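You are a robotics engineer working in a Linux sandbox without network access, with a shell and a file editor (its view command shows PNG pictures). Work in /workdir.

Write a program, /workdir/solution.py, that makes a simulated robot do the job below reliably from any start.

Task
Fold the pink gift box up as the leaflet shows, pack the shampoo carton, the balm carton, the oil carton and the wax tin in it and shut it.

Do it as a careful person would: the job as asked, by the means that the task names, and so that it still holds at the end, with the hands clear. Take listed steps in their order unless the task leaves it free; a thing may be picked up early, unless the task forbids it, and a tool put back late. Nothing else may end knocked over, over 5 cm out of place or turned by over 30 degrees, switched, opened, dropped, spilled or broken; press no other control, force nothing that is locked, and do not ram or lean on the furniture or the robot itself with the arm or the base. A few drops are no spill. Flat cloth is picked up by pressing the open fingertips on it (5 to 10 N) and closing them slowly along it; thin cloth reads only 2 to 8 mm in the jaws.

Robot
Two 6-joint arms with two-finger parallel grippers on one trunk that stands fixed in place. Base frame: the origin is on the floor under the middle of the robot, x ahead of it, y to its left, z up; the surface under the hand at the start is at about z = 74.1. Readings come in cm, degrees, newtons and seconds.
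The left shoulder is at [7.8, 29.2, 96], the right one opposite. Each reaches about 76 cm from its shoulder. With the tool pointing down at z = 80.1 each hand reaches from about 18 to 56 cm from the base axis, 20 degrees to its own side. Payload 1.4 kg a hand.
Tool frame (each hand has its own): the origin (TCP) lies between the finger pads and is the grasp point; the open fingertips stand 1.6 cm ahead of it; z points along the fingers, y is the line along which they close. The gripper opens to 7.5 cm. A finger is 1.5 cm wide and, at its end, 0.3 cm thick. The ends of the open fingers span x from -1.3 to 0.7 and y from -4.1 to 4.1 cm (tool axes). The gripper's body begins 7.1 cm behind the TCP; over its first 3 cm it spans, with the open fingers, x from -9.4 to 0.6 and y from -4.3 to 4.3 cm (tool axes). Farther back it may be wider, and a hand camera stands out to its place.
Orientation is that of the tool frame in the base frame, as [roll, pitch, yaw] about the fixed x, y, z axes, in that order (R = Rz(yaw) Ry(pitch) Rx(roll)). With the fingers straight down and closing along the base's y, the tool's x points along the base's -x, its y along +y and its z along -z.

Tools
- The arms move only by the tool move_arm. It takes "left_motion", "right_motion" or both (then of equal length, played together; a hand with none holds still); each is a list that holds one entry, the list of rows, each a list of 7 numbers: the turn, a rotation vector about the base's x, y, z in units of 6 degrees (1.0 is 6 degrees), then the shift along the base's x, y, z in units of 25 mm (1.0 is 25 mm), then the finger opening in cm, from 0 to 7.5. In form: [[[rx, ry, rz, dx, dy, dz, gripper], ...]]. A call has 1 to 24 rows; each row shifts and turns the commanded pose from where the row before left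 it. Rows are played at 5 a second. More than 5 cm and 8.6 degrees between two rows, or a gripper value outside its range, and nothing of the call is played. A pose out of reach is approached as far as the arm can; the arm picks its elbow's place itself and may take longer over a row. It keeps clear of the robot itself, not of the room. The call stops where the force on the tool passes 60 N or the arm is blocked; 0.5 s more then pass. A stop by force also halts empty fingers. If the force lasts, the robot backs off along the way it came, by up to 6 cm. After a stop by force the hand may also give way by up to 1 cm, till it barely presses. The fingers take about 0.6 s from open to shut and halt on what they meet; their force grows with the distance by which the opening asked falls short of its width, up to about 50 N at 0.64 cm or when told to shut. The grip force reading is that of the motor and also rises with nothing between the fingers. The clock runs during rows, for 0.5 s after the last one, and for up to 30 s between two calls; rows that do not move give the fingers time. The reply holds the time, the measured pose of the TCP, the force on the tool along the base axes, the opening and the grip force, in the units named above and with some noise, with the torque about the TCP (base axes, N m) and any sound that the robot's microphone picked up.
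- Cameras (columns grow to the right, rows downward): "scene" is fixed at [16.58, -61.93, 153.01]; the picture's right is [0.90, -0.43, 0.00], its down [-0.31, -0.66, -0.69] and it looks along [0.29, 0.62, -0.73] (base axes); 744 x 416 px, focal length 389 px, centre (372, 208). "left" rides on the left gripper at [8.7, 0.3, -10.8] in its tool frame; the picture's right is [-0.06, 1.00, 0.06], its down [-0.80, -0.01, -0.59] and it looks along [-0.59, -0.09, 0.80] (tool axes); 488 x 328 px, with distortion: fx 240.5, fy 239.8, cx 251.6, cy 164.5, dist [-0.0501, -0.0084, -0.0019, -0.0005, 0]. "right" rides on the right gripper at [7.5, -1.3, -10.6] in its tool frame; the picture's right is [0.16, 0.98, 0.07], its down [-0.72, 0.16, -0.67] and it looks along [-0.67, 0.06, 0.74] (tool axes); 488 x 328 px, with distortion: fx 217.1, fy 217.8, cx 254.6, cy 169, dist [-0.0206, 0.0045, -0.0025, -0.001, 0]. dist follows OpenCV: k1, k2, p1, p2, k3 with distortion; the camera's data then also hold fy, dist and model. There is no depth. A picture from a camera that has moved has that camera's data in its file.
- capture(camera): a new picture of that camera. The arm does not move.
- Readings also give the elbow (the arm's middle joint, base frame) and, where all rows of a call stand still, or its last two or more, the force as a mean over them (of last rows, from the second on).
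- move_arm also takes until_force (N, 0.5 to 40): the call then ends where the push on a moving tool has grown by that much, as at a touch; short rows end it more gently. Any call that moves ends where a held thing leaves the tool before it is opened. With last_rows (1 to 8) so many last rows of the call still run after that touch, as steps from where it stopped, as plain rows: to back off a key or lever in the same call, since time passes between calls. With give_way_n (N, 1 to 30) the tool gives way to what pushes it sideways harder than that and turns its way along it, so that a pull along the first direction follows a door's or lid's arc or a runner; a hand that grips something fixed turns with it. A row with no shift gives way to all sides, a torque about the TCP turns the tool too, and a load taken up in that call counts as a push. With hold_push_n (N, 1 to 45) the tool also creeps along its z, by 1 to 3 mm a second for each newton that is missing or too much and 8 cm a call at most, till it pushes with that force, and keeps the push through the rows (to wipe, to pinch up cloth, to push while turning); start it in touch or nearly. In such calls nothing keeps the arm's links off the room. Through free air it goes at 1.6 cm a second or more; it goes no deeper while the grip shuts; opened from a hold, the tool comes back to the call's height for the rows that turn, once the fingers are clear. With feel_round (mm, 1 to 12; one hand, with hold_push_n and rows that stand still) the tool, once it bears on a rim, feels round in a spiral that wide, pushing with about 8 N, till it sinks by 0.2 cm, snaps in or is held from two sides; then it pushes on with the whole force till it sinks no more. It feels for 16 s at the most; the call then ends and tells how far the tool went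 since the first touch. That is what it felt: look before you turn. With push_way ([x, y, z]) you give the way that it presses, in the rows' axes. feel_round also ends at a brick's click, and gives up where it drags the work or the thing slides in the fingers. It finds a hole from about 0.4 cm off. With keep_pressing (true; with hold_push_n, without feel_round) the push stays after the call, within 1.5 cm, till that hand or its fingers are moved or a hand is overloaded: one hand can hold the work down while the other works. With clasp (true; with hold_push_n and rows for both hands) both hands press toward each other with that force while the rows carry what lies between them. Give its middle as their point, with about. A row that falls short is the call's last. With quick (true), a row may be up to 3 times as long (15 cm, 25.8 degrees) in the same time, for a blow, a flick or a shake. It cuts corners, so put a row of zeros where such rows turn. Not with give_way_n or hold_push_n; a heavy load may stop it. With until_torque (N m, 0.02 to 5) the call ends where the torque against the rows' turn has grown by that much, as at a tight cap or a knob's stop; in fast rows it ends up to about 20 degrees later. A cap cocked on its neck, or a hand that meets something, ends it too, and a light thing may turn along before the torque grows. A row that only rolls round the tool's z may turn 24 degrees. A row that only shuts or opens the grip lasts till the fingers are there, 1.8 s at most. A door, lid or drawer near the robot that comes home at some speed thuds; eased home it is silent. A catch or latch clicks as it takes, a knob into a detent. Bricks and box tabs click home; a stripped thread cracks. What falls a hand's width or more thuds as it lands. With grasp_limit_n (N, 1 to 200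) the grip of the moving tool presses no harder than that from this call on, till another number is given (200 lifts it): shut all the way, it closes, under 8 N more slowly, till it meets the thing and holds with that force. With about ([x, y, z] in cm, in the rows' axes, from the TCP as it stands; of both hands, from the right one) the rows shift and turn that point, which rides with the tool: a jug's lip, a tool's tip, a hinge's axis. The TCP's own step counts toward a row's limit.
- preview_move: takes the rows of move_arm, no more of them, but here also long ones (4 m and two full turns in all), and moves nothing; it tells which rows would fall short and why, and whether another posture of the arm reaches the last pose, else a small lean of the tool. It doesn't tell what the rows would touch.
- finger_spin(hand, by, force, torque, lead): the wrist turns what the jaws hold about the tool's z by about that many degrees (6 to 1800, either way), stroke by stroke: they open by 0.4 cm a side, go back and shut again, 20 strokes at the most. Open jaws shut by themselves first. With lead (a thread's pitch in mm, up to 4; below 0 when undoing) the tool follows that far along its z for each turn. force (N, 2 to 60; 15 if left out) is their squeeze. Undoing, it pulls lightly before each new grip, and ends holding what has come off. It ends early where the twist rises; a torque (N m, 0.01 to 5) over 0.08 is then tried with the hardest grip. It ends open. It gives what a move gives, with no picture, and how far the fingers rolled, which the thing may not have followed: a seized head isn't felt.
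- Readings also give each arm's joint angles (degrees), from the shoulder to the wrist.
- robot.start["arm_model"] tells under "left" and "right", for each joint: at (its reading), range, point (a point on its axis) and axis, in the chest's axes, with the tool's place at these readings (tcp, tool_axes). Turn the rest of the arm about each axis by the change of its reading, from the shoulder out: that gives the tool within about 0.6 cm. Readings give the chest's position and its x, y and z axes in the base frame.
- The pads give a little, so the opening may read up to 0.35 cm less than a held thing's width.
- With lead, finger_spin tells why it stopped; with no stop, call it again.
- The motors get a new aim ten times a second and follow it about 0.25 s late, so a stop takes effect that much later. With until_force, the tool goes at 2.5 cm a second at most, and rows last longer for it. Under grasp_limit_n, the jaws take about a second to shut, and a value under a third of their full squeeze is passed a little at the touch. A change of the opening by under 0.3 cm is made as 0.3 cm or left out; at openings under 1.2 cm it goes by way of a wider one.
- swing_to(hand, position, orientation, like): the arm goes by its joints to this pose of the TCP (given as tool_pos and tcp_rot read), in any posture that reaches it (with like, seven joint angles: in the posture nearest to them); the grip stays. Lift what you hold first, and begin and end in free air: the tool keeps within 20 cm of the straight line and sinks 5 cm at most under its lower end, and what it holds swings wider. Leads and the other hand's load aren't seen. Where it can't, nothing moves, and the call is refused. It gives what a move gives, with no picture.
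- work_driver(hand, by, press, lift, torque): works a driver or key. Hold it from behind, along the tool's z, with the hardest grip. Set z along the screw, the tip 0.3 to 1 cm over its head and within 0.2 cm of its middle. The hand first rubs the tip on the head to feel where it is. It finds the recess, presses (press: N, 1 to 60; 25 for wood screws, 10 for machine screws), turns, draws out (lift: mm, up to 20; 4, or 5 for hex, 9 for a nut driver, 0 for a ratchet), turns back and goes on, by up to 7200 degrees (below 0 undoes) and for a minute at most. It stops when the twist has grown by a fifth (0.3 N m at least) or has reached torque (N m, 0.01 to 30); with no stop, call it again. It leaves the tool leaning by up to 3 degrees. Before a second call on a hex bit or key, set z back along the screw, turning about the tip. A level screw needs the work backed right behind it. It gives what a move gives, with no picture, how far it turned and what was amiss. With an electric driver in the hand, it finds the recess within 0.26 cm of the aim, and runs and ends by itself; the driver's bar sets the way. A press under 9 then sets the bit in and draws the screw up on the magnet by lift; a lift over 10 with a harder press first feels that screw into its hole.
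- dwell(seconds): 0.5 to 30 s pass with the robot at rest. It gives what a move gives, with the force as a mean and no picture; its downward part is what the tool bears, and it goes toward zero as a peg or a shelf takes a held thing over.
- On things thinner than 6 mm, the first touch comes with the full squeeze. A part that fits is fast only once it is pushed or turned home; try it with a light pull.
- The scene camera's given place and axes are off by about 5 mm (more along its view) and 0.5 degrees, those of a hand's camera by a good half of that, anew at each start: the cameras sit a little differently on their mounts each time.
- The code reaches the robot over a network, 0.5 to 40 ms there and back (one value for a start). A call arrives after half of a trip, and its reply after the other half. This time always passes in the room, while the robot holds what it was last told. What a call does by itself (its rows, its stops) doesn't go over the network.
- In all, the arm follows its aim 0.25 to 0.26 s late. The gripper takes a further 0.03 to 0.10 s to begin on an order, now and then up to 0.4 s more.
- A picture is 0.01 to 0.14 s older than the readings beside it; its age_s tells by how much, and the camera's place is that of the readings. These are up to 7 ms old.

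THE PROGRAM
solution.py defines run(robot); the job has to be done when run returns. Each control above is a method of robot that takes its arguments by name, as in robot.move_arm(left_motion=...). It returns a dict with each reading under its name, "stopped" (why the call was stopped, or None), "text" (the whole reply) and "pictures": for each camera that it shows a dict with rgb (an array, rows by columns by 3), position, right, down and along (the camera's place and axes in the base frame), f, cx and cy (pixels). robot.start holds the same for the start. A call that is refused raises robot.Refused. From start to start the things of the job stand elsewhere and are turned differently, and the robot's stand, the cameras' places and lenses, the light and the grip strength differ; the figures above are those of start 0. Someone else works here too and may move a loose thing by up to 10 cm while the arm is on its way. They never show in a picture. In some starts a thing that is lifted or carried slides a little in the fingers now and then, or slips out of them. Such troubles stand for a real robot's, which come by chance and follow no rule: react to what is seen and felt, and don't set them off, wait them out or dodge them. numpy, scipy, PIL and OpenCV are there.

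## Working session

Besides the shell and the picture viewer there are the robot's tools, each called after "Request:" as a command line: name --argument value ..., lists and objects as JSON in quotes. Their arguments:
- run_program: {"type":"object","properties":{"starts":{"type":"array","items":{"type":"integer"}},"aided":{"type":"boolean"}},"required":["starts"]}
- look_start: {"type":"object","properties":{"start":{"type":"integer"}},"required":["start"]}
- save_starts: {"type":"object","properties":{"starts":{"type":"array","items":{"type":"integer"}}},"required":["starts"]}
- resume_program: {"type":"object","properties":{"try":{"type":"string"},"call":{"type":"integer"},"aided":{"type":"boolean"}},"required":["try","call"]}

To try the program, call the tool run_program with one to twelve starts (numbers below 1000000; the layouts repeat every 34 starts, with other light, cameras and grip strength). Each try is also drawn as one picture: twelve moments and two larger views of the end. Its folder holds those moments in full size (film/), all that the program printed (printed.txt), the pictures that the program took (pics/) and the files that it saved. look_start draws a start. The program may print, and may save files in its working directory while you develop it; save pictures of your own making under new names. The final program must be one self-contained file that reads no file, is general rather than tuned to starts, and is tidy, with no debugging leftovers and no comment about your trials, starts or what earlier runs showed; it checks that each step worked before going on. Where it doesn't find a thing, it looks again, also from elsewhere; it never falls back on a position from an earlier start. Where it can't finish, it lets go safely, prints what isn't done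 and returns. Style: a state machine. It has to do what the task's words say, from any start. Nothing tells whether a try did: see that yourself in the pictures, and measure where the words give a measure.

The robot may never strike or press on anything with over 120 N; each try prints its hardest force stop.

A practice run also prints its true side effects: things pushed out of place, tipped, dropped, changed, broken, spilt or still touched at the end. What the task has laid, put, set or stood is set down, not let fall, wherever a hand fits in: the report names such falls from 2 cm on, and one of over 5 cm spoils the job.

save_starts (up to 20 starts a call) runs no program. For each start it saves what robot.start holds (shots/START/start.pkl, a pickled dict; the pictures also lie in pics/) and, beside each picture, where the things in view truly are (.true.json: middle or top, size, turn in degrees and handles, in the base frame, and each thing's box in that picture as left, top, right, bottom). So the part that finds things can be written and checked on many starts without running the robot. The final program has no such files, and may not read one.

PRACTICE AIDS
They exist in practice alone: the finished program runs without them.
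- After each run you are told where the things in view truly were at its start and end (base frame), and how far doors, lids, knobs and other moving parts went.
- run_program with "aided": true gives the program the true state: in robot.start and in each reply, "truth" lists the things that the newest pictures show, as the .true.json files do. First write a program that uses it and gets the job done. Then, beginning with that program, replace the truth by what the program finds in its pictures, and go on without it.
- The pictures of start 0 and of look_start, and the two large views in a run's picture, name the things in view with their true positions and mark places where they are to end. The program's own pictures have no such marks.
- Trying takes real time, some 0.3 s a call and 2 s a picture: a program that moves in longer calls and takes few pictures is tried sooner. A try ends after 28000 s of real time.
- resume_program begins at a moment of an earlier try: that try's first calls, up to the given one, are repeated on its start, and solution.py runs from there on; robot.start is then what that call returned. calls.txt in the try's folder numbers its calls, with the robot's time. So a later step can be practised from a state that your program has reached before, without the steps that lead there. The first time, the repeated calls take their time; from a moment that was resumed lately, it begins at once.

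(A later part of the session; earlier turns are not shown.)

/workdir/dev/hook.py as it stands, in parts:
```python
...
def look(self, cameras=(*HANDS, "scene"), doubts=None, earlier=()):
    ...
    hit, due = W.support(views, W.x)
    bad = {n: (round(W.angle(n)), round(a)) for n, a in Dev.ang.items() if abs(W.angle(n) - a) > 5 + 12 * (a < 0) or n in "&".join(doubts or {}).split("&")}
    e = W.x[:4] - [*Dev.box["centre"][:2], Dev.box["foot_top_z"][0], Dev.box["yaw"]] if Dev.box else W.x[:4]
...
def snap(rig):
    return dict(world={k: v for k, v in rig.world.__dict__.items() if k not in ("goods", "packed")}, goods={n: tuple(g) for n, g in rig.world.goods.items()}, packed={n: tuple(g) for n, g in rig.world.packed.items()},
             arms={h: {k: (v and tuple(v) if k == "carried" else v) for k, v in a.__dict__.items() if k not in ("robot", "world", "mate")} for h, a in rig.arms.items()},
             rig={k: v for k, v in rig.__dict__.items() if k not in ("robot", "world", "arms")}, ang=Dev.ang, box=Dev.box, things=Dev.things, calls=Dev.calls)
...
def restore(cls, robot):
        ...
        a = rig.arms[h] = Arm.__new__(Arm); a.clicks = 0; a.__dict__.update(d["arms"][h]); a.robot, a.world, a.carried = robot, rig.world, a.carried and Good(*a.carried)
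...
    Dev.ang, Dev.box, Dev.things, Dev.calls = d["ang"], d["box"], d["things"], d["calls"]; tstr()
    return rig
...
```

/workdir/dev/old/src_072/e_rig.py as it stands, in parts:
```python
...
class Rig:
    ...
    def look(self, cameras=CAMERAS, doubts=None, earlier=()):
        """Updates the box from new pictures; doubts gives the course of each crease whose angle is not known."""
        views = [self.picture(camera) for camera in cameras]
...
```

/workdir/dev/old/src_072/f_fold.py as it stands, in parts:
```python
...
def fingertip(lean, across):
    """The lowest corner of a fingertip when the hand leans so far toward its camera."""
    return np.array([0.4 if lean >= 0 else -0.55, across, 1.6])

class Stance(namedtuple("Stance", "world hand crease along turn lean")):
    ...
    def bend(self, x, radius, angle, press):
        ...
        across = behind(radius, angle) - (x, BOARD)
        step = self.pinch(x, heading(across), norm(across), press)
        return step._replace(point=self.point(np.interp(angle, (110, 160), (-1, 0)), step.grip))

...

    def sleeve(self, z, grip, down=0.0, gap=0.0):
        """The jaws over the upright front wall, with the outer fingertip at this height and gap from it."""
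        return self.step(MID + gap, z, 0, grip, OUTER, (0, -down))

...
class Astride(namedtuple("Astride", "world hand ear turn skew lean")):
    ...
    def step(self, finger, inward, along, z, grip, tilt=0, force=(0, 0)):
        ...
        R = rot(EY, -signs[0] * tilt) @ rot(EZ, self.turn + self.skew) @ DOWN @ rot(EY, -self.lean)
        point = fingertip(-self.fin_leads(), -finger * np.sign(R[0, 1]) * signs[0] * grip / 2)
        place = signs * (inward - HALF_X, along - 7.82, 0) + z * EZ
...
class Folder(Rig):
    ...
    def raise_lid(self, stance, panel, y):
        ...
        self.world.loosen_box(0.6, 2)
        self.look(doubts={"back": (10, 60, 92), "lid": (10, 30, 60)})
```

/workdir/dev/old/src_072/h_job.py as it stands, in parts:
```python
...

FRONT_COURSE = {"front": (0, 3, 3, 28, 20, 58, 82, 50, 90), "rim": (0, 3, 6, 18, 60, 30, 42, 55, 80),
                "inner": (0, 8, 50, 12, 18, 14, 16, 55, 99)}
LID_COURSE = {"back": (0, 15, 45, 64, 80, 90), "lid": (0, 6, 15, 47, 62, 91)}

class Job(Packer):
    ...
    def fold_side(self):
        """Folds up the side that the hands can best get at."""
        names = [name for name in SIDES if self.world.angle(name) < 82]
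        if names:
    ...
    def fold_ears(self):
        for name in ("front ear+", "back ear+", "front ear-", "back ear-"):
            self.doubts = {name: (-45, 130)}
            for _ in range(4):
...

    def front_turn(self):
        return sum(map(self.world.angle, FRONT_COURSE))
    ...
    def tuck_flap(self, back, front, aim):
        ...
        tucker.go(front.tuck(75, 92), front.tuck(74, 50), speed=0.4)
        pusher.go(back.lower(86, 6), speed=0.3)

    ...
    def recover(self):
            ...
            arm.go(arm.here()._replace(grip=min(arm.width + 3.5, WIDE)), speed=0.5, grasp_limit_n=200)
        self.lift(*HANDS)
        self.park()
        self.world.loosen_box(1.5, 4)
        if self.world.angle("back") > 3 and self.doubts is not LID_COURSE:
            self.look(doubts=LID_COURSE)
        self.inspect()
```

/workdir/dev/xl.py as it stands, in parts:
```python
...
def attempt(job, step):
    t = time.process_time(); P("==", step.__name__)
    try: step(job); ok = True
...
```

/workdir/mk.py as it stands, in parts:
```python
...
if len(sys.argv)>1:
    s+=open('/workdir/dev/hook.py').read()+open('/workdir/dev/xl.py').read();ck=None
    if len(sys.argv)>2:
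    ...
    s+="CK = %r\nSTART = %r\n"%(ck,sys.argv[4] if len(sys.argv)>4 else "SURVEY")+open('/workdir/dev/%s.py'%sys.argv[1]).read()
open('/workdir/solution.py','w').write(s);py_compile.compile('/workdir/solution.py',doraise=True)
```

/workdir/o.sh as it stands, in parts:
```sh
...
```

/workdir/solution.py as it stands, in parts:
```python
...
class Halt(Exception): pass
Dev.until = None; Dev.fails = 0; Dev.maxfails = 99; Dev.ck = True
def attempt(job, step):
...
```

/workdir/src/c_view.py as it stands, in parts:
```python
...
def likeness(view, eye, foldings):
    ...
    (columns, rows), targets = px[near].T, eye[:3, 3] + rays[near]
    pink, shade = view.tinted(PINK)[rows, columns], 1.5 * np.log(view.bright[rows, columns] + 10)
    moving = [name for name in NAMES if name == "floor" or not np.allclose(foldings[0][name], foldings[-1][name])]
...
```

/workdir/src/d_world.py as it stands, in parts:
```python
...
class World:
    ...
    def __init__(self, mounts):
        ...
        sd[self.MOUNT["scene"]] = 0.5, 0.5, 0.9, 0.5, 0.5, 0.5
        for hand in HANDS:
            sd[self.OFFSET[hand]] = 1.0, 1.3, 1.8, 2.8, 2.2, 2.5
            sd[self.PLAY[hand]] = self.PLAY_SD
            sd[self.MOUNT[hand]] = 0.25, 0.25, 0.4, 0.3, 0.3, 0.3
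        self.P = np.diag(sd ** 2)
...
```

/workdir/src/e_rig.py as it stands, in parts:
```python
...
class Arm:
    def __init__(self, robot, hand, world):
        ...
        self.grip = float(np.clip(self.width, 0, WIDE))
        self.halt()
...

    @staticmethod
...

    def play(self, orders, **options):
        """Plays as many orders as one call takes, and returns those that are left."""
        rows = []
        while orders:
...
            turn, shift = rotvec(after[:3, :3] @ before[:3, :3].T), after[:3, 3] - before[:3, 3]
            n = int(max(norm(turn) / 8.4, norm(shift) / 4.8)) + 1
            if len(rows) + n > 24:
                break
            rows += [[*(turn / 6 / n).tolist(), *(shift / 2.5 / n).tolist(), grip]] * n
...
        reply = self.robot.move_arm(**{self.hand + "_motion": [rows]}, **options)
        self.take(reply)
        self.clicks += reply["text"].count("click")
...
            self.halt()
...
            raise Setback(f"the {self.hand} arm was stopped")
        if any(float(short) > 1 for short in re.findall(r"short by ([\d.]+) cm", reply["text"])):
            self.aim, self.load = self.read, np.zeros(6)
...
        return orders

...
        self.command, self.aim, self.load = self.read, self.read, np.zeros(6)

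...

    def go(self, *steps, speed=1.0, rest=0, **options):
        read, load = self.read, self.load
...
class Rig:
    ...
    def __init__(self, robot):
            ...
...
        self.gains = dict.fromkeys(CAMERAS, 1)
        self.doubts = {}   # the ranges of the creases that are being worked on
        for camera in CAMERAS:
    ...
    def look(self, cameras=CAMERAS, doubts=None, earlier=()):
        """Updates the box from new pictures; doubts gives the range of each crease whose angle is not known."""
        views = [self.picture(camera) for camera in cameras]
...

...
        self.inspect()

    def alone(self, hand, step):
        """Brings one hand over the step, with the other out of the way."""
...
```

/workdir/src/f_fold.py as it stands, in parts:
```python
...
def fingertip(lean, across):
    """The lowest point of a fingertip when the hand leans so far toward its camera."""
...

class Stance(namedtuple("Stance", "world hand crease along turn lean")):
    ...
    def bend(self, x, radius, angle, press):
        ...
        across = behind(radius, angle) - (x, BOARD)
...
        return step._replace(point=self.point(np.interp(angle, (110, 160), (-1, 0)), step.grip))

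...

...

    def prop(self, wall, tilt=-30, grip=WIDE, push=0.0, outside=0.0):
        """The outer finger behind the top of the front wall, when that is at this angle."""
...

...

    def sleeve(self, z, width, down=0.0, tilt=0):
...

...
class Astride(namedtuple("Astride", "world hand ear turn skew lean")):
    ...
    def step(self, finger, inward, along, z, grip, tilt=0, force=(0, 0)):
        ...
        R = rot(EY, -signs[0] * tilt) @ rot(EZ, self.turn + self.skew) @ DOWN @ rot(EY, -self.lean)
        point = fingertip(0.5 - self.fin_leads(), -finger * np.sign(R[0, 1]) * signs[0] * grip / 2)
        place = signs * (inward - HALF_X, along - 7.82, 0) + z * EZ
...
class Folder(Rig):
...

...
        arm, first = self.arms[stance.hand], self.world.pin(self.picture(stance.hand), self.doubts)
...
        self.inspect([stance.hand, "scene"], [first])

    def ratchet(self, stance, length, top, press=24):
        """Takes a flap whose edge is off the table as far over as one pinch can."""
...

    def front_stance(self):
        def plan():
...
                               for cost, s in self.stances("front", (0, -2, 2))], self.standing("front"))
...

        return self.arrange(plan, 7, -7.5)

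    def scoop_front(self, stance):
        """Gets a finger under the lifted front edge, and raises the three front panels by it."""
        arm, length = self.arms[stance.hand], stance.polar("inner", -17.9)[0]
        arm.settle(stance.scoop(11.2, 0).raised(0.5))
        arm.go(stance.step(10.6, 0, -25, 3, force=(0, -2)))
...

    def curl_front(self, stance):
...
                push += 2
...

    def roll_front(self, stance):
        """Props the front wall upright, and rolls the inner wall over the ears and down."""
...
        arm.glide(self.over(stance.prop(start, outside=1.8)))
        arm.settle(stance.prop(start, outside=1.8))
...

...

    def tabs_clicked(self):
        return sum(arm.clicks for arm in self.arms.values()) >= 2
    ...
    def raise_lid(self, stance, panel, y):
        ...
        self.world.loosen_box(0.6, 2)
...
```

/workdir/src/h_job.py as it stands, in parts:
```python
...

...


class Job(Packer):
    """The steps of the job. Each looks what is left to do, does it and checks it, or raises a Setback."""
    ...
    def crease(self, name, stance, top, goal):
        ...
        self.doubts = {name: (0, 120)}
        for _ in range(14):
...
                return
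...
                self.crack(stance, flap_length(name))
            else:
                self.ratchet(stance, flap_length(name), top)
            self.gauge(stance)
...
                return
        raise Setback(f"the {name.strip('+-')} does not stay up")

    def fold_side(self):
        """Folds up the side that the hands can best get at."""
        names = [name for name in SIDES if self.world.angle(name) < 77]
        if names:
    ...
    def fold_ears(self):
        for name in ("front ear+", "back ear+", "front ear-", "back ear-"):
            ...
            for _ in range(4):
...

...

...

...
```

```bash
cd /workdir; cat > /tmp/e.py <<'E'
exec(open('dev/ed.py').read())
ed('src/c_view.py','SHADE_W * np.log','1.5 * np.log','SHADE_W = 1.5\n','')
ed('src/d_world.py',"            self.FITS = fits; self.MER = [self.merits(views, fit[0], [{}], 1.5)[0] for fit in fits]\n","")
ed('src/e_rig.py',
('    def play(','    def go('),'''    def play(self, orders, **options):
        """Plays as many orders as one call takes, and returns those that are left."""
        rows = []
        while orders:
            (before, after), grip = fk(self.hand, [self.command, orders[0][0]]), orders[0][1]
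            turn, shift = rotvec(after[:3, :3] @ before[:3, :3].T), after[:3, 3] - before[:3, 3]
            n = int(max(norm(turn) / 8.4, norm(shift) / 4.8)) + 1
            if len(rows) + n > 24:
                break
            rows += [[*(turn / 6 / n).tolist(), *(shift / 2.5 / n).tolist(), grip]] * n
            self.command, orders = orders[0][0], orders[1:]
        reply = self.robot.move_arm(**{self.hand + "_motion": [rows]}, **options)
        self.take(reply)
        self.clicks += reply["text"].count("click")
        if reply["stopped"]:
            self.halt()
            self.mate.take(reply)
            if norm(self.mate.force) < 9:
                self.mate.halt()
            raise Setback(f"the {self.hand} arm was stopped")
        if any(float(short) > 1 for short in re.findall(r"short by ([\\d.]+) cm", reply["text"])):
            self.aim, self.load = self.read, np.zeros(6)
            raise Setback(f"the {self.hand} arm fell short")
        return orders

    def halt(self):
        """After a stop, an arm is commanded to about where it is."""
        self.command, self.aim, self.load = self.read, self.read, np.zeros(6)

    def realign(self):
        """In free air, an arm that is far off its aim shows where its command truly is."""
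        if abs(self.read - self.command).max() > 1.3:
            self.sag = np.clip(self.sag, -0.4, 0.4)
            self.command, self.aim = self.read - self.sag + STICTION * self.way, self.read

''',
'''        self.command, self.aim, self.load = self.read, self.read, np.zeros(6)
        self.carried, self.clicks = None, 0   # the good in the jaws, in the tool's frame; the clicks heard so far
''','''        self.halt()
        self.mate, self.clicks = None, 0
        self.carried = None   # the good in the jaws, in the tool's frame
''',
'''        self.gains = dict.fromkeys(CAMERAS, 1)
        self.doubts = {}   # the courses of the creases''','''        for hand in HANDS:
            self.arms[hand].mate = self.arms[OTHER[hand]]
        self.gains = dict.fromkeys(CAMERAS, 1)
        self.doubts = {}   # the ranges of the creases''',
'doubts gives the course of each','doubts gives the range of each',
'''    def alone(''','''    def overlook(self):
        """Looks at the box from over its two ends."""
        x, y, z = self.world.x[:3]
        self.travel(**{hand: self.over(Step(pose(DOWN, (min(x, 38), y + 4 + 17 * SIDE[hand], z + 17)), 0.5)) for hand in HANDS})
        self.inspect()

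    def alone(''')
ed('dev/hook.py','if k not in ("robot", "world")} for h','if k not in ("robot", "world", "mate")} for h',
'    Dev.ang, Dev.box, Dev.things, Dev.calls = d','    for h in HANDS: rig.arms[h].mate = rig.arms[OTHER[h]]\n    if any(len(r) > 2 for r in rig.doubts.values()): rig.doubts = {}\n    Dev.ang, Dev.box, Dev.things, Dev.calls = d',
'or n in (doubts or {})}','or n in "&".join(doubts or {}).split("&")}')
ed('src/f_fold.py',
'''    return np.array([0.4 if lean >= 0 else -0.55, across, 1.6])''','''    return np.array([0.475 * np.sign(lean) - 0.075, across, 1.6])''',
'"""The lowest corner of a fingertip','"""The lowest point of a fingertip',
'fingertip(-self.fin_leads(), ','fingertip(0.5 - self.fin_leads(), ',
'''        step = self.pinch(x, heading(across), norm(across), press)
''','''        step = self.step(x, BOARD, heading(across), norm(across), INNER, (-np.interp(angle, (115, 150), (0, 0.3 * press)), -press))
''',
('    def curl(','    def prop('),'''    def curl(self, wall, over, push=0.0):
        """The shut fingertips just past the rim, when the front wall and the rim are at these angles."""
        x, z = behind(WALL, wall) + behind(1.75, wall + over) + (0.15, -MID)
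        return self.step(x, z, np.interp(over, (40, 95), (-25, 0)), 0.2, INNER, (-push * cos(over - 15), -push * sin(over - 15)))

''',
'''    def sleeve(''','''    def roll(self, over, down):
        """The outer fingertip on the upright front wall, and the inner one on the inner wall at this angle to it."""
        outer = np.array([MID, np.interp(over, (70, 150), (3.9, 2.2))])
        across = outer - (-0.5, WALL + 0.3) - behind(3.3, 88 + over)
        return self.step(*outer, min(heading(across), 0), norm(across), OUTER, (-4, -down))

    def sleeve(''',
'''z, grip, down=0.0, gap=0.0):
        """The jaws over the upright front wall, with the outer fingertip at this height and gap from it."""
        return self.step(MID + gap, z, 0, grip, OUTER, (0, -down))''','''z, width, down=0.0, tilt=0):
        """The jaws over the upright front wall, with the outer fingertip on it at this height."""
        return self.step(MID, z, tilt, width, OUTER, (0, -down))''',
('    def gauge(','    def ratchet('),'''    def gauge(self, stance, step=None):
        """Looks from here and from over the inner side of the crease, or the step, since one view can't tell a flap's angle."""
        arm, first = self.arms[stance.hand], self.world.pin(self.picture(stance.hand), self.doubts)
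        arm.glide(step or stance.step(max(stance.where(arm, INNER)[0], -3), 3, 0, WIDE, INNER))
        self.inspect([stance.hand, "scene"], [first])

''',
('    def front_stance(','    def tabs_clicked('),'''    def front_stance(self):
        def plan():
            works = self.rank([(cost, s.hand, [s.scoop(11, 0).raised(11), s.scoop(11, 0), s.scoop(9.7, 95), s.curl(90, 45, 11),
                                               s.prop(20), s.prop(86, -42), s.sleeve(1.8, 1, 28), s.sleeve(10, 3)], s)
                               for cost, s in self.stances("front", (0, -2, 2))], self.standing("front"))
            return self.choose(works, self.holds([(x, y) for x in (0, -3, 3) for y in (3.5, 5)]))

        return self.arrange(plan, 7, -7.5)

    def scoop_front(self, stance):
        """Gets a finger under the lifted front edge, and raises the three front panels by it."""
        arm, length = self.arms[stance.hand], stance.polar("inner", -17.9)[0]
        arm.settle(stance.scoop(11.2, 0).raised(0.5))
        arm.go(stance.step(10.6, 0, -25, 3, force=(0, -2)))
        arm.follow([stance.scoop(length, angle, 4) for angle in range(6, 92)], 1, 8, 1.3)

    def curl_front(self, stance):
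        """Bends the rim over by pushing close to it, since a stiff rim would keep the tabs from going home."""
        arm, push = self.arms[stance.hand], 5
        arm.go(stance.scoop(9.7, 70), stance.scoop(10, 45), stance.step(11, 6, -25, 0.2), stance.step(9, 3.5, -25, 0.2))
        arm.go(*[stance.curl(wall, 10) for wall in (35, 55, 75)], speed=0.8)
        arm.settle(stance.curl(82, 10), 0.5)
        for over in (50, 72, 95):
            arm.go(stance.curl(90, over, push), speed=0.3, rest=1)
            while arm.miss(stance.curl(90, over))[2] > 0.2 and push < 15:
                push += 2
                arm.go(stance.curl(90, over, push), speed=0.3, rest=1)
        arm.go(stance.curl(88, 70), stance.step(2.5, 7.5, 0, 0.2), stance.step(2, 11, 0, 3))

    def roll_front(self, stance):
        """Props the front wall upright, and rolls the inner wall over the ears and down."""
        arm, start = self.arms[stance.hand], np.clip(self.world.angle("front") - 8, 12, 50)
        arm.glide(self.over(stance.prop(start, outside=1.8)))
        arm.settle(stance.prop(start, outside=1.8))
        arm.go(*[stance.prop(wall, push=3) for wall in np.linspace(start, 86, 5)], speed=0.6)
        arm.go(stance.prop(86, -42, WIDE, 3), stance.prop(86, -42, 5.0, 3), speed=0.6, rest=1)
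        for over, down in ((95, 2), (115, 5), (135, 8), (152, 8)):
            arm.go(stance.roll(over, down), speed=0.3, rest=1, grasp_limit_n=20)

    def seat_front(self, stance):
        """Pinches the rolled wall shut, lifting the tabs over the floor, and strokes it downward into the slots."""
        arm = self.arms[stance.hand]
        for squeeze, tilt in ((28, -4), (42, -8), (48, -12), (48, -12)):
            if arm.width > 1.15 and not self.tabs_clicked() and stance.where(arm)[1] < 3.6:
                arm.go(stance.sleeve(1.4, 3.0, 2), speed=0.4, rest=1)
                arm.go(stance.sleeve(1.4, 1.0, 0, tilt)._replace(grip=0), speed=0.25, rest=4, grasp_limit_n=squeeze)
        shut = 0.5 < arm.width < 1.4 and stance.where(arm)[1] < 3.6
        if shut and not self.tabs_clicked():
            arm.go(stance.sleeve(1.8, 1.5), stance.sleeve(3.2, 1.5), speed=0.4)
            for down in (0, 12, 20, 28):
                if not self.tabs_clicked() and stance.where(arm)[1] > 2:
                    arm.go(stance.sleeve(3, 1.0, down)._replace(grip=0), speed=0.2, rest=3, grasp_limit_n=14)
        arm.relax()
        arm.go(stance.step(0.75, max(stance.where(arm)[1], 1.8), 0, 6.8), speed=0.5, grasp_limit_n=200)
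        if not shut:
            raise Setback("the front wall did not roll over")

    def press_tabs(self, x, most):
        """Presses on the rolled wall from above, ever harder, till the tabs click."""
        hold, = self.arrange(lambda: self.best([option for option in self.holds([(x, -7.75)], z=TOP, grip=0.3, leans=(0,), force=28)
                                                if abs(sin(option[4].turn)) > 0.4]))
        arm = self.arms[hold.hand]
        self.alone(hold.hand, hold.step())
        self.look([hold.hand])
        self.press(hold, 10)
        for force in range(14, most + 1, 4):
            _, across, above = arm.miss(hold.step()) @ self.world.box()[:3, :3]
            if not self.tabs_clicked() and above > -0.7 and abs(across) < 0.55:
                arm.go(hold.step(-force * EZ), speed=0.3, rest=2)
        self.release(hold)
        self.inspect()

''',
'self.look(doubts={"back": (10, 60, 92), "lid": (10, 30, 60)})','self.look(doubts={"back": (12, 92), "lid": (8, 64)})')
ed('src/h_job.py',
('FRONT_COURSE =','class Job'),'''FRONT_RANGES = {"front": (0, 96), "rim&inner": (0, 92)}
LID_RANGES = {"back": (0, 92), "lid": (0, 96)}


''',
('        for _ in range(14):','        raise Setback(f"the {name.strip'),'''        for _ in range(14):
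            before = self.world.angle(name)
            if before >= goal:
                return
            if before < 7:
                self.crack(stance, flap_length(name))
            else:
                self.ratchet(stance, flap_length(name), top)
            self.gauge(stance)
            if goal - 6 < self.world.angle(name) < before + 1.5 and before > 30:
                return
''',
'self.world.angle(name) < 82]','self.world.angle(name) < 77]',
'{name: (-45, 130)}','{name: (-45, 102)}',
('    def front_turn(','        if not self.tabs_clicked():\n            raise'),'''    def front_roll(self):
        return self.world.angle("rim") + self.world.angle("inner")

    def fold_front(self):
        world, self.doubts = self.world, FRONT_RANGES
        if not self.tabs_clicked() and world.angle("front") < 80:
            if world.angle("front") + self.front_roll() < 18:
                stance, = self.arrange(lambda: self.best(self.flap_options("rim", (0, -1.5, 1.5), 5.07, False)))
                self.alone(stance.hand, stance.step(-2, 0, 0, WIDE, INNER))
                self.crack(stance, 5.07, 30)
                self.gauge(stance)
                self.lift(stance.hand)
            stance, hold = self.front_stance()
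            outside = stance.scoop(11, 0).raised(11)
            self.take_hold(hold, stance.hand, stance.step(2, 11, 0, 3), 26)
            self.gauge(stance, outside)
            if self.front_roll() < 42 or not self.curled:
                self.scoop_front(stance)
                self.curl_front(stance)
                self.gauge(stance, outside)
            self.curled = self.front_roll() > 38 and world.angle("front") > 20
            if not self.curled:
                raise Setback("the front wall did not come up")
            self.roll_front(stance)
            self.seat_front(stance)
            self.lift(stance.hand)
            self.release(hold)
            self.inspect()
        for x, most in ((0, 22), (-4, 26), (4, 30)):
            if not self.tabs_clicked() and world.angle("front") >= 80:
                self.press_tabs(x, most)
''',
'''        self.lift(*HANDS)
        self.park()
        self.world.loosen_box(1.5, 4)
        if self.world.angle("back") > 3 and self.doubts is not LID_COURSE:
            self.look(doubts=LID_COURSE)
        self.inspect()
''','''        for hand in sorted(HANDS, key=lambda hand: -self.arms[hand].place()[2, 3]):
            self.lift(hand)
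            self.arms[hand].realign()
        self.park()
        for arm in self.arms.values():
            arm.realign()
        self.world.loosen_box(1.5, 4)
        self.look(doubts=LID_RANGES if self.world.angle("back") > 3 else self.doubts)
        if self.doubts:
            self.overlook()
''')
s=open('src/h_job.py').read().replace('LID_COURSE','LID_RANGES').replace(' or not self.curled','').replace('''            self.curled = self.front_roll() > 38 and world.angle("front") > 20
            if not self.curled:''','''            if self.front_roll() < 38 or world.angle("front") < 20:''');open('src/h_job.py','w').write(s)
ed('src/h_job.py','back.lower(86, 6)','back.lower(85, 4)')
E
python3 /tmp/e.py; ./mk.py; python3 -m pyflakes solution.py 2>/dev/null; ./mk.py x2 072_start2 fold_ears FRONT; sed -i 's/Dev.until = None$/Dev.until = "fold_front"/' solution.py; tail -3 solution.py | cut -c1-150
```

```text
072_start2 call 414
def main(robot):
    Dev.cheat = False; Dev.verbose = 1; Dev.maxfails = 0; Dev.until = "fold_front"
    work(restore(Job, robot) if CK else Job(robot), State[START])
```

Request:
resume_program --try "072_start2" --call 414 --aided true

```text
start 2: the program crashed; ended at 539 s after 0 calls; force stops 0; side effects: none; picture: runs/073_start2/film.png
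truly, at the start (base frame, cm): pink gift box middle [42.8, 0.7, 74.9], turned 31.0 degrees; shampoo carton middle [45.7, -30.6, 75.9], turned -92.0 degrees; pink gift box inside top [42.7, 0.9, 75.1], turned 31.0 degrees; balm carton middle [48.9, 32.6, 76.0], turned 150.0 degrees; oil carton middle [31.9, -34.5, 75.8], turned 99.0 degrees; wax tin middle [33.0, 38.3, 75.9], turned 8.0 degrees; pink gift box left side middle [32.9, -5.2, 74.9], turned to 0.0 degrees (shut 90.0, open 0.0); pink gift box left front ear middle [38.5, -14.4, 74.9], turned to -0.0 degrees (shut 90.0, open 0.0); pink gift box left back ear middle [27.6, 3.8, 74.9], turned to 0.0 degrees (shut 90.0, open 0.0); pink gift box left lid wing middle [23.1, 13.2, 74.9], turned to 0.0 degrees (shut 90.0, open 0.0); pink gift box front wall middle [48.2, -8.3, 74.9], turned to -0.0 degrees (shut 90.0, open 0.0); pink gift box wall top middle [49.6, -10.6, 74.9], turned to -0.0 degrees (shut 90.0, open 0.0); pink gift box inner wall middle [50.9, -12.9, 74.9], turned to 0.0 degrees (shut 90.0, open 0.0); pink gift box lid middle [32.3, 18.4, 74.9], turned to 0.0 degrees (shut 90.0, open 0.0); pink gift box back wall middle [37.4, 9.8, 74.9], turned to -0.0 degrees (shut 90.0, open 0.0); pink gift box lid flap middle [27.4, 26.5, 74.9], turned to 0.0 degrees (shut 90.0, open 0.0)
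truly, at the end (base frame, cm): pink gift box middle [39.5, -0.1, 74.9], turned 17.0 degrees; shampoo carton middle [45.7, -30.6, 75.9], turned -92.0 degrees; pink gift box inside top [39.4, 0.0, 75.1], turned 17.0 degrees; balm carton middle [48.9, 32.6, 76.0], turned 150.0 degrees; oil carton middle [31.9, -34.5, 75.8], turned 99.0 degrees; wax tin middle [33.0, 38.3, 75.9], turned 8.0 degrees; pink gift box left back ear middle [30.7, 5.4, 77.6], turned to 90.7 degrees (shut 90.0, open 0.0); pink gift box inner wall middle [44.0, -15.3, 75.0], turned to 0.2 degrees (shut 90.0, open 0.0); pink gift box wall top middle [43.2, -12.8, 74.9], turned to 0.1 degrees (shut 90.0, open 0.0); pink gift box front wall middle [42.5, -10.2, 74.9], turned to -0.0 degrees (shut 90.0, open 0.0); pink gift box back wall middle [36.5, 10.0, 74.9], turned to 0.0 degrees (shut 90.0, open 0.0); pink gift box right front ear middle [47.7, -5.7, 77.4], turned to 92.1 degrees (shut 90.0, open 0.0); pink gift box left front ear middle [35.4, -9.4, 77.6], turned to 92.3 degrees (shut 90.0, open 0.0); pink gift box left side middle [30.4, -2.8, 77.3], turned to 83.4 degrees (shut 90.0, open 0.0); pink gift box left lid wing middle [23.5, 16.8, 74.9], turned to 0.1 degrees (shut 90.0, open 0.0); pink gift box lid middle [33.6, 19.5, 74.9], turned to 0.0 degrees (shut 90.0, open 0.0)
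truly, parts that move: pink gift box left side turns from 90 (shut) to 0 (open) degrees: 0 at the start, 0 to 144 on the way, 83.4 at the end; pink gift box left front ear turns from 90 (shut) to 0 (open) degrees: -0 at the start, -14.7 to 172 on the way, 92.3 at the end; pink gift box left back ear turns from 90 (shut) to 0 (open) degrees: 0 at the start, -14.9 to 172 on the way, 90.7 at the end; pink gift box left lid wing turns from 90 (shut) to 0 (open) degrees: 0 at the start, 0 to 0.1 on the way, 0.1 at the end; pink gift box front wall turns from 90 (shut) to 0 (open) degrees: -0 at the start, -0.2 to 0.4 on the way, -0 at the end; pink gift box wall top turns from 90 (shut) to 0 (open) degrees: -0 at the start, -0.2 to 0.1 on the way, 0.1 at the end; pink gift box inner wall turns from 90 (shut) to 0 (open) degrees: 0 at the start, 0 to 0.2 on the way, 0.2 at the end; pink gift box lid turns from 90 (shut) to 0 (open) degrees: 0 at the start, -0.1 to 0.2 on the way, 0 at the end
Traceback (most recent call last):
  File "solution.py", line 2363, in <module>
    trace(Folder, "drag", "crack", "ratchet", "poke_ear", "turn_ear", "scoop_front", "roll_front", "stroke_front", "curl_front", "press_tabs", "raise_lid", "press", "bear_down")
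    ~~~~~^^^^^^^^^^^^^^^^^^^^^^^^^^^^^^^^^^^^^^^^^^^^^^^^^^^^^^^^^^^^^^^^^^^^^^^^^^^^^^^^^^^^^^^^^^^^^^^^^^^^^^^^^^^^^^^^^^^^^^^^^^^^^^^^^^^^^^^^^^^^^^^^^^^^^^^^^^^^^^^^^^^^^^^^
  File "solution.py", line 2360, in trace
    def f(self, *a, _f=getattr(cls, n), _n=n, **k):
                       ~~~~~~~^^^^^^^^
AttributeError: type object 'Folder' has no attribute 'stroke_front'. Did you mean: 'roll_front'?
```

```bash
cd /workdir; ./o.sh 073 | cut -c1-120
```

```text
sed: can't read /workdir/runs/073_start2/out.txt: No such file or directory
```

```bash
cd /workdir; sed -i 's/stroke_front/seat_front/' dev/xl.py; sed -i 's/stroke_front/seat_front/g' dev/brief.py; cat >> mk.py <<'E'
import os
if os.environ.get('U'): s=s.replace('Dev.until = None\n','Dev.until = %r\n'%os.environ['U']);open('/workdir/solution.py','w').write(s)
exec(compile(s,'solution.py','exec'),{'__name__':'x'})
E
U=fold_front ./mk.py x2 072_start2 fold_ears FRONT
```

```text
072_start2 call 414
```

Request:
resume_program --try "072_start2" --call 414 --aided true

```text
start 2: the program ran to its end; ended at 644 s after 72 calls; force stops 0; side effects: care box is still touched; care box roll is still touched; picture: runs/074_start2/film.png
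truly, at the start (base frame, cm): pink gift box middle [42.8, 0.7, 74.9], turned 31.0 degrees; shampoo carton middle [45.7, -30.6, 75.9], turned -92.0 degrees; pink gift box inside top [42.7, 0.9, 75.1], turned 31.0 degrees; balm carton middle [48.9, 32.6, 76.0], turned 150.0 degrees; oil carton middle [31.9, -34.5, 75.8], turned 99.0 degrees; wax tin middle [33.0, 38.3, 75.9], turned 8.0 degrees; pink gift box left side middle [32.9, -5.2, 74.9], turned to 0.0 degrees (shut 90.0, open 0.0); pink gift box left front ear middle [38.5, -14.4, 74.9], turned to -0.0 degrees (shut 90.0, open 0.0); pink gift box left back ear middle [27.6, 3.8, 74.9], turned to 0.0 degrees (shut 90.0, open 0.0); pink gift box left lid wing middle [23.1, 13.2, 74.9], turned to 0.0 degrees (shut 90.0, open 0.0); pink gift box front wall middle [48.2, -8.3, 74.9], turned to -0.0 degrees (shut 90.0, open 0.0); pink gift box wall top middle [49.6, -10.6, 74.9], turned to -0.0 degrees (shut 90.0, open 0.0); pink gift box inner wall middle [50.9, -12.9, 74.9], turned to 0.0 degrees (shut 90.0, open 0.0); pink gift box lid middle [32.3, 18.4, 74.9], turned to 0.0 degrees (shut 90.0, open 0.0); pink gift box back wall middle [37.4, 9.8, 74.9], turned to -0.0 degrees (shut 90.0, open 0.0); pink gift box lid flap middle [27.4, 26.5, 74.9], turned to 0.0 degrees (shut 90.0, open 0.0)
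truly, at the end (base frame, cm): pink gift box middle [39.4, -0.1, 74.9], turned 17.0 degrees; shampoo carton middle [45.7, -30.6, 75.9], turned -92.0 degrees; pink gift box inside top [39.4, 0.0, 75.1], turned 17.0 degrees; balm carton middle [48.9, 32.6, 76.0], turned 150.0 degrees; oil carton middle [31.9, -34.5, 75.8], turned 99.0 degrees; pink gift box inner wall middle [41.8, -7.9, 81.5], turned to 35.7 degrees (shut 90.0, open 0.0); pink gift box left back ear middle [30.7, 5.4, 77.6], turned to 90.4 degrees (shut 90.0, open 0.0); pink gift box wall top middle [42.3, -9.6, 79.6], turned to 33.8 degrees (shut 90.0, open 0.0); pink gift box front wall middle [42.1, -8.8, 77.1], turned to 67.3 degrees (shut 90.0, open 0.0); pink gift box right front ear middle [47.8, -5.6, 77.5], turned to 92.3 degrees (shut 90.0, open 0.0); pink gift box back wall middle [36.4, 9.9, 74.9], turned to 0.0 degrees (shut 90.0, open 0.0); pink gift box left side middle [30.4, -2.9, 77.3], turned to 83.4 degrees (shut 90.0, open 0.0); pink gift box left front ear middle [35.4, -9.4, 77.6], turned to 92.3 degrees (shut 90.0, open 0.0); pink gift box right back ear middle [43.6, 9.0, 77.4], turned to 95.6 degrees (shut 90.0, open 0.0); pink gift box right side middle [48.3, 2.6, 77.3], turned to 86.6 degrees (shut 90.0, open 0.0); pink gift box lid middle [33.5, 19.5, 74.9], turned to -0.0 degrees (shut 90.0, open 0.0)
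truly, parts that move: pink gift box left side turns from 90 (shut) to 0 (open) degrees: 0 at the start, 0 to 85 on the way, 83.4 at the end; pink gift box left front ear turns from 90 (shut) to 0 (open) degrees: -0 at the start, -0 to 102.6 on the way, 92.3 at the end; pink gift box left back ear turns from 90 (shut) to 0 (open) degrees: 0 at the start, 0 to 90.7 on the way, 90.4 at the end; pink gift box left lid wing turns from 90 (shut) to 0 (open) degrees: 0 at the start, 0 to 0.1 on the way, 0.1 at the end; pink gift box front wall turns from 90 (shut) to 0 (open) degrees: -0 at the start, -0.1 to 91.6 on the way, 67.3 at the end; pink gift box wall top turns from 90 (shut) to 0 (open) degrees: -0 at the start, -0 to 64.4 on the way, 33.8 at the end; pink gift box inner wall turns from 90 (shut) to 0 (open) degrees: 0 at the start, 0 to 35.7 on the way, 35.7 at the end; pink gift box lid turns from 90 (shut) to 0 (open) degrees: 0 at the start, 0 to 0 on the way, -0 at the end
```

```bash
cd /workdir; ./o.sh 074 | cut -c1-120 | sed -n '/scoop_front/,$p'
```

```text
 scoop_front right front 2 90 4
 r [1.8 -17.4 1.6] m [-0.2 -0.7 0.2] F [5 5 0] g3.0/2 front=2 rim=5 inner=16
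 r [1.8 -17. 2.8] m [-0.2 -0.7 0.2] F [0 5 0] g3.0/2 front=7 rim=8 inner=19
 r [1.8 -16.3 3.9] m [-0.2 -0.7 0.2] F [0 4 0] g3.0/2 front=10 rim=11 inner=23
 r [1.9 -15.5 5. ] m [-0.1 -0.6 0.3] F [-1 5 -2] g3.0/2 front=14 rim=15 inner=28
 r [1.9 -14.8 5.8] m [-0.1 -0.7 0.3] F [0 5 -2] g3.0/2 front=21
 r [1.8 -13.7 6.8] m [-0.2 -0.5 0.5] F [2 3 0] g3.0/2 front=31
 r [1.9 -12.5 7.9] m [-0.1 -0.3 0.9] F [-1 2 -2] g3.0/1 front=42 rim=13
 r [1.9 -11. 8.8] m [-0.1 -0.1 1.2] F [-5 4 -1] g3.0/1 front=55 rim=11 inner=25
 r [1.9 -9.4 9.1] m [-0.1 -0.1 1.1] F [4 1 -1] g3.0/1 front=65
 r [1.9 -8.1 9.4] m [-0.1 0. 1.3] F [0 2 -2] g3.0/0 front=74
 curl_front right front 2 90 4
 r [2.2 -17.3 4.1] m [0.2 -0.2 0.6] F [-1 1 0] g0.1/0 front=34 rim=1 inner=13
 r [2.2 -10.9 6.4] m [0.2 -0.9 0. ] F [-4 2 1] g0.1/0 front=64 rim=3 inner=15
 r [2.1 -10.4 6.6] m [0.1 -1.2 0. ] F [-1 3 0] g0.1/0 front=68
 r [2.2 -9.8 6.8] m [0.2 -0.6 0.2] F [-1 2 0] g0.1/0 front=73
 r [2.2 -9.5 6.9] m [0.2 -0.3 0.3] F [1 2 -2] g0.1/0 front=75
 r [2.2 -6.8 6.8] m [0.2 0.4 0.7] F [1 6 -5] g0.1/0 fe-=100 front=92 rim=15 inner=26 fe+=112
 r [2.3 -6.5 6.6] m [0.3 0.7 0.5] F [0 7 -3] g0.1/0 fe-=102 rim=24 fe+=115
 r [2.2 -6.2 6.3] m [0.2 1. 0.2] F [-1 6 -4] g0.1/0 rim=36
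 r [2.3 -5.8 5.8] m [0.3 1.1 0.2] F [1 6 -8] g0.2/2 rim=56
 r [2.3 -5.8 5.7] m [0.3 1.1 0.2] F [0 6 -10] g0.2/2 rim=58
 r [2.3 -5.7 5.6] m [0.3 1. 0.7] F [0 3 -13] g0.2/2 s-=85 rim=63 fe+=110
 r [1.7 -9.3 10.8] m [-0.3 0.9 -0.2] F [1 0 0] g3.0/0 s-=83 fe-=92 front=52 rim=34 inner=13 fe+=92
 look#4 c474 rs 0.87 [0.9 -0.3 -0.1 -0.8] front:51/52 rim:19/34 inner:34/13
 roll_front right front 2 90 4
 r [1.7 -8.6 3.5] m [-0.3 -0. -0.6] F [-1 2 0] g7.5/0 front=82
 r [1.7 -8.5 4.5] m [-0.3 0.1 0.5] F [-1 2 -2] g5.3/25 inner=17
 r [1.8 -7.5 4.7] m [-0.2 0.8 1.4] F [2 3 -7] g5.3/19 fe-=94 front=91 rim=39 inner=19
 r [1.9 -7.2 4.9] m [-0.1 1.1 2. ] F [3 3 -12] g5.2/16 rim=45 inner=22
 r [1.9 -6.9 4.9] m [-0.1 1.4 2.4] F [3 2 -13] g5.2/19 rim=49 inner=25
 r [1.9 -6.5 4.9] m [-0.1 1.8 2.7] F [3 1 -17] g5.2/17 fe-=96 rim=53
 seat_front right front 2 90 4
 r [1.8 -5.6 4.6] m [-0. -0.3 -0.4] F [2 1 0] g5.2/17 fe-=94 front=89 rim=55
 r [2.1 -9.8 4.7] m [0.1 -0.9 0.4] F [0 1 0] g6.8/0 fe-=92 front=67 rim=34 inner=36
SETBACK the front wall did not roll over seat_front ['fold_front', 'f', 'seat_front']
 cpu 15
END call 486 t=644 s-=83 fe-=92 be-=90 front=67 rim=34 inner=36 be+=96 s+=87 fe+=92 box=39.4,-0.1,17,t0
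```

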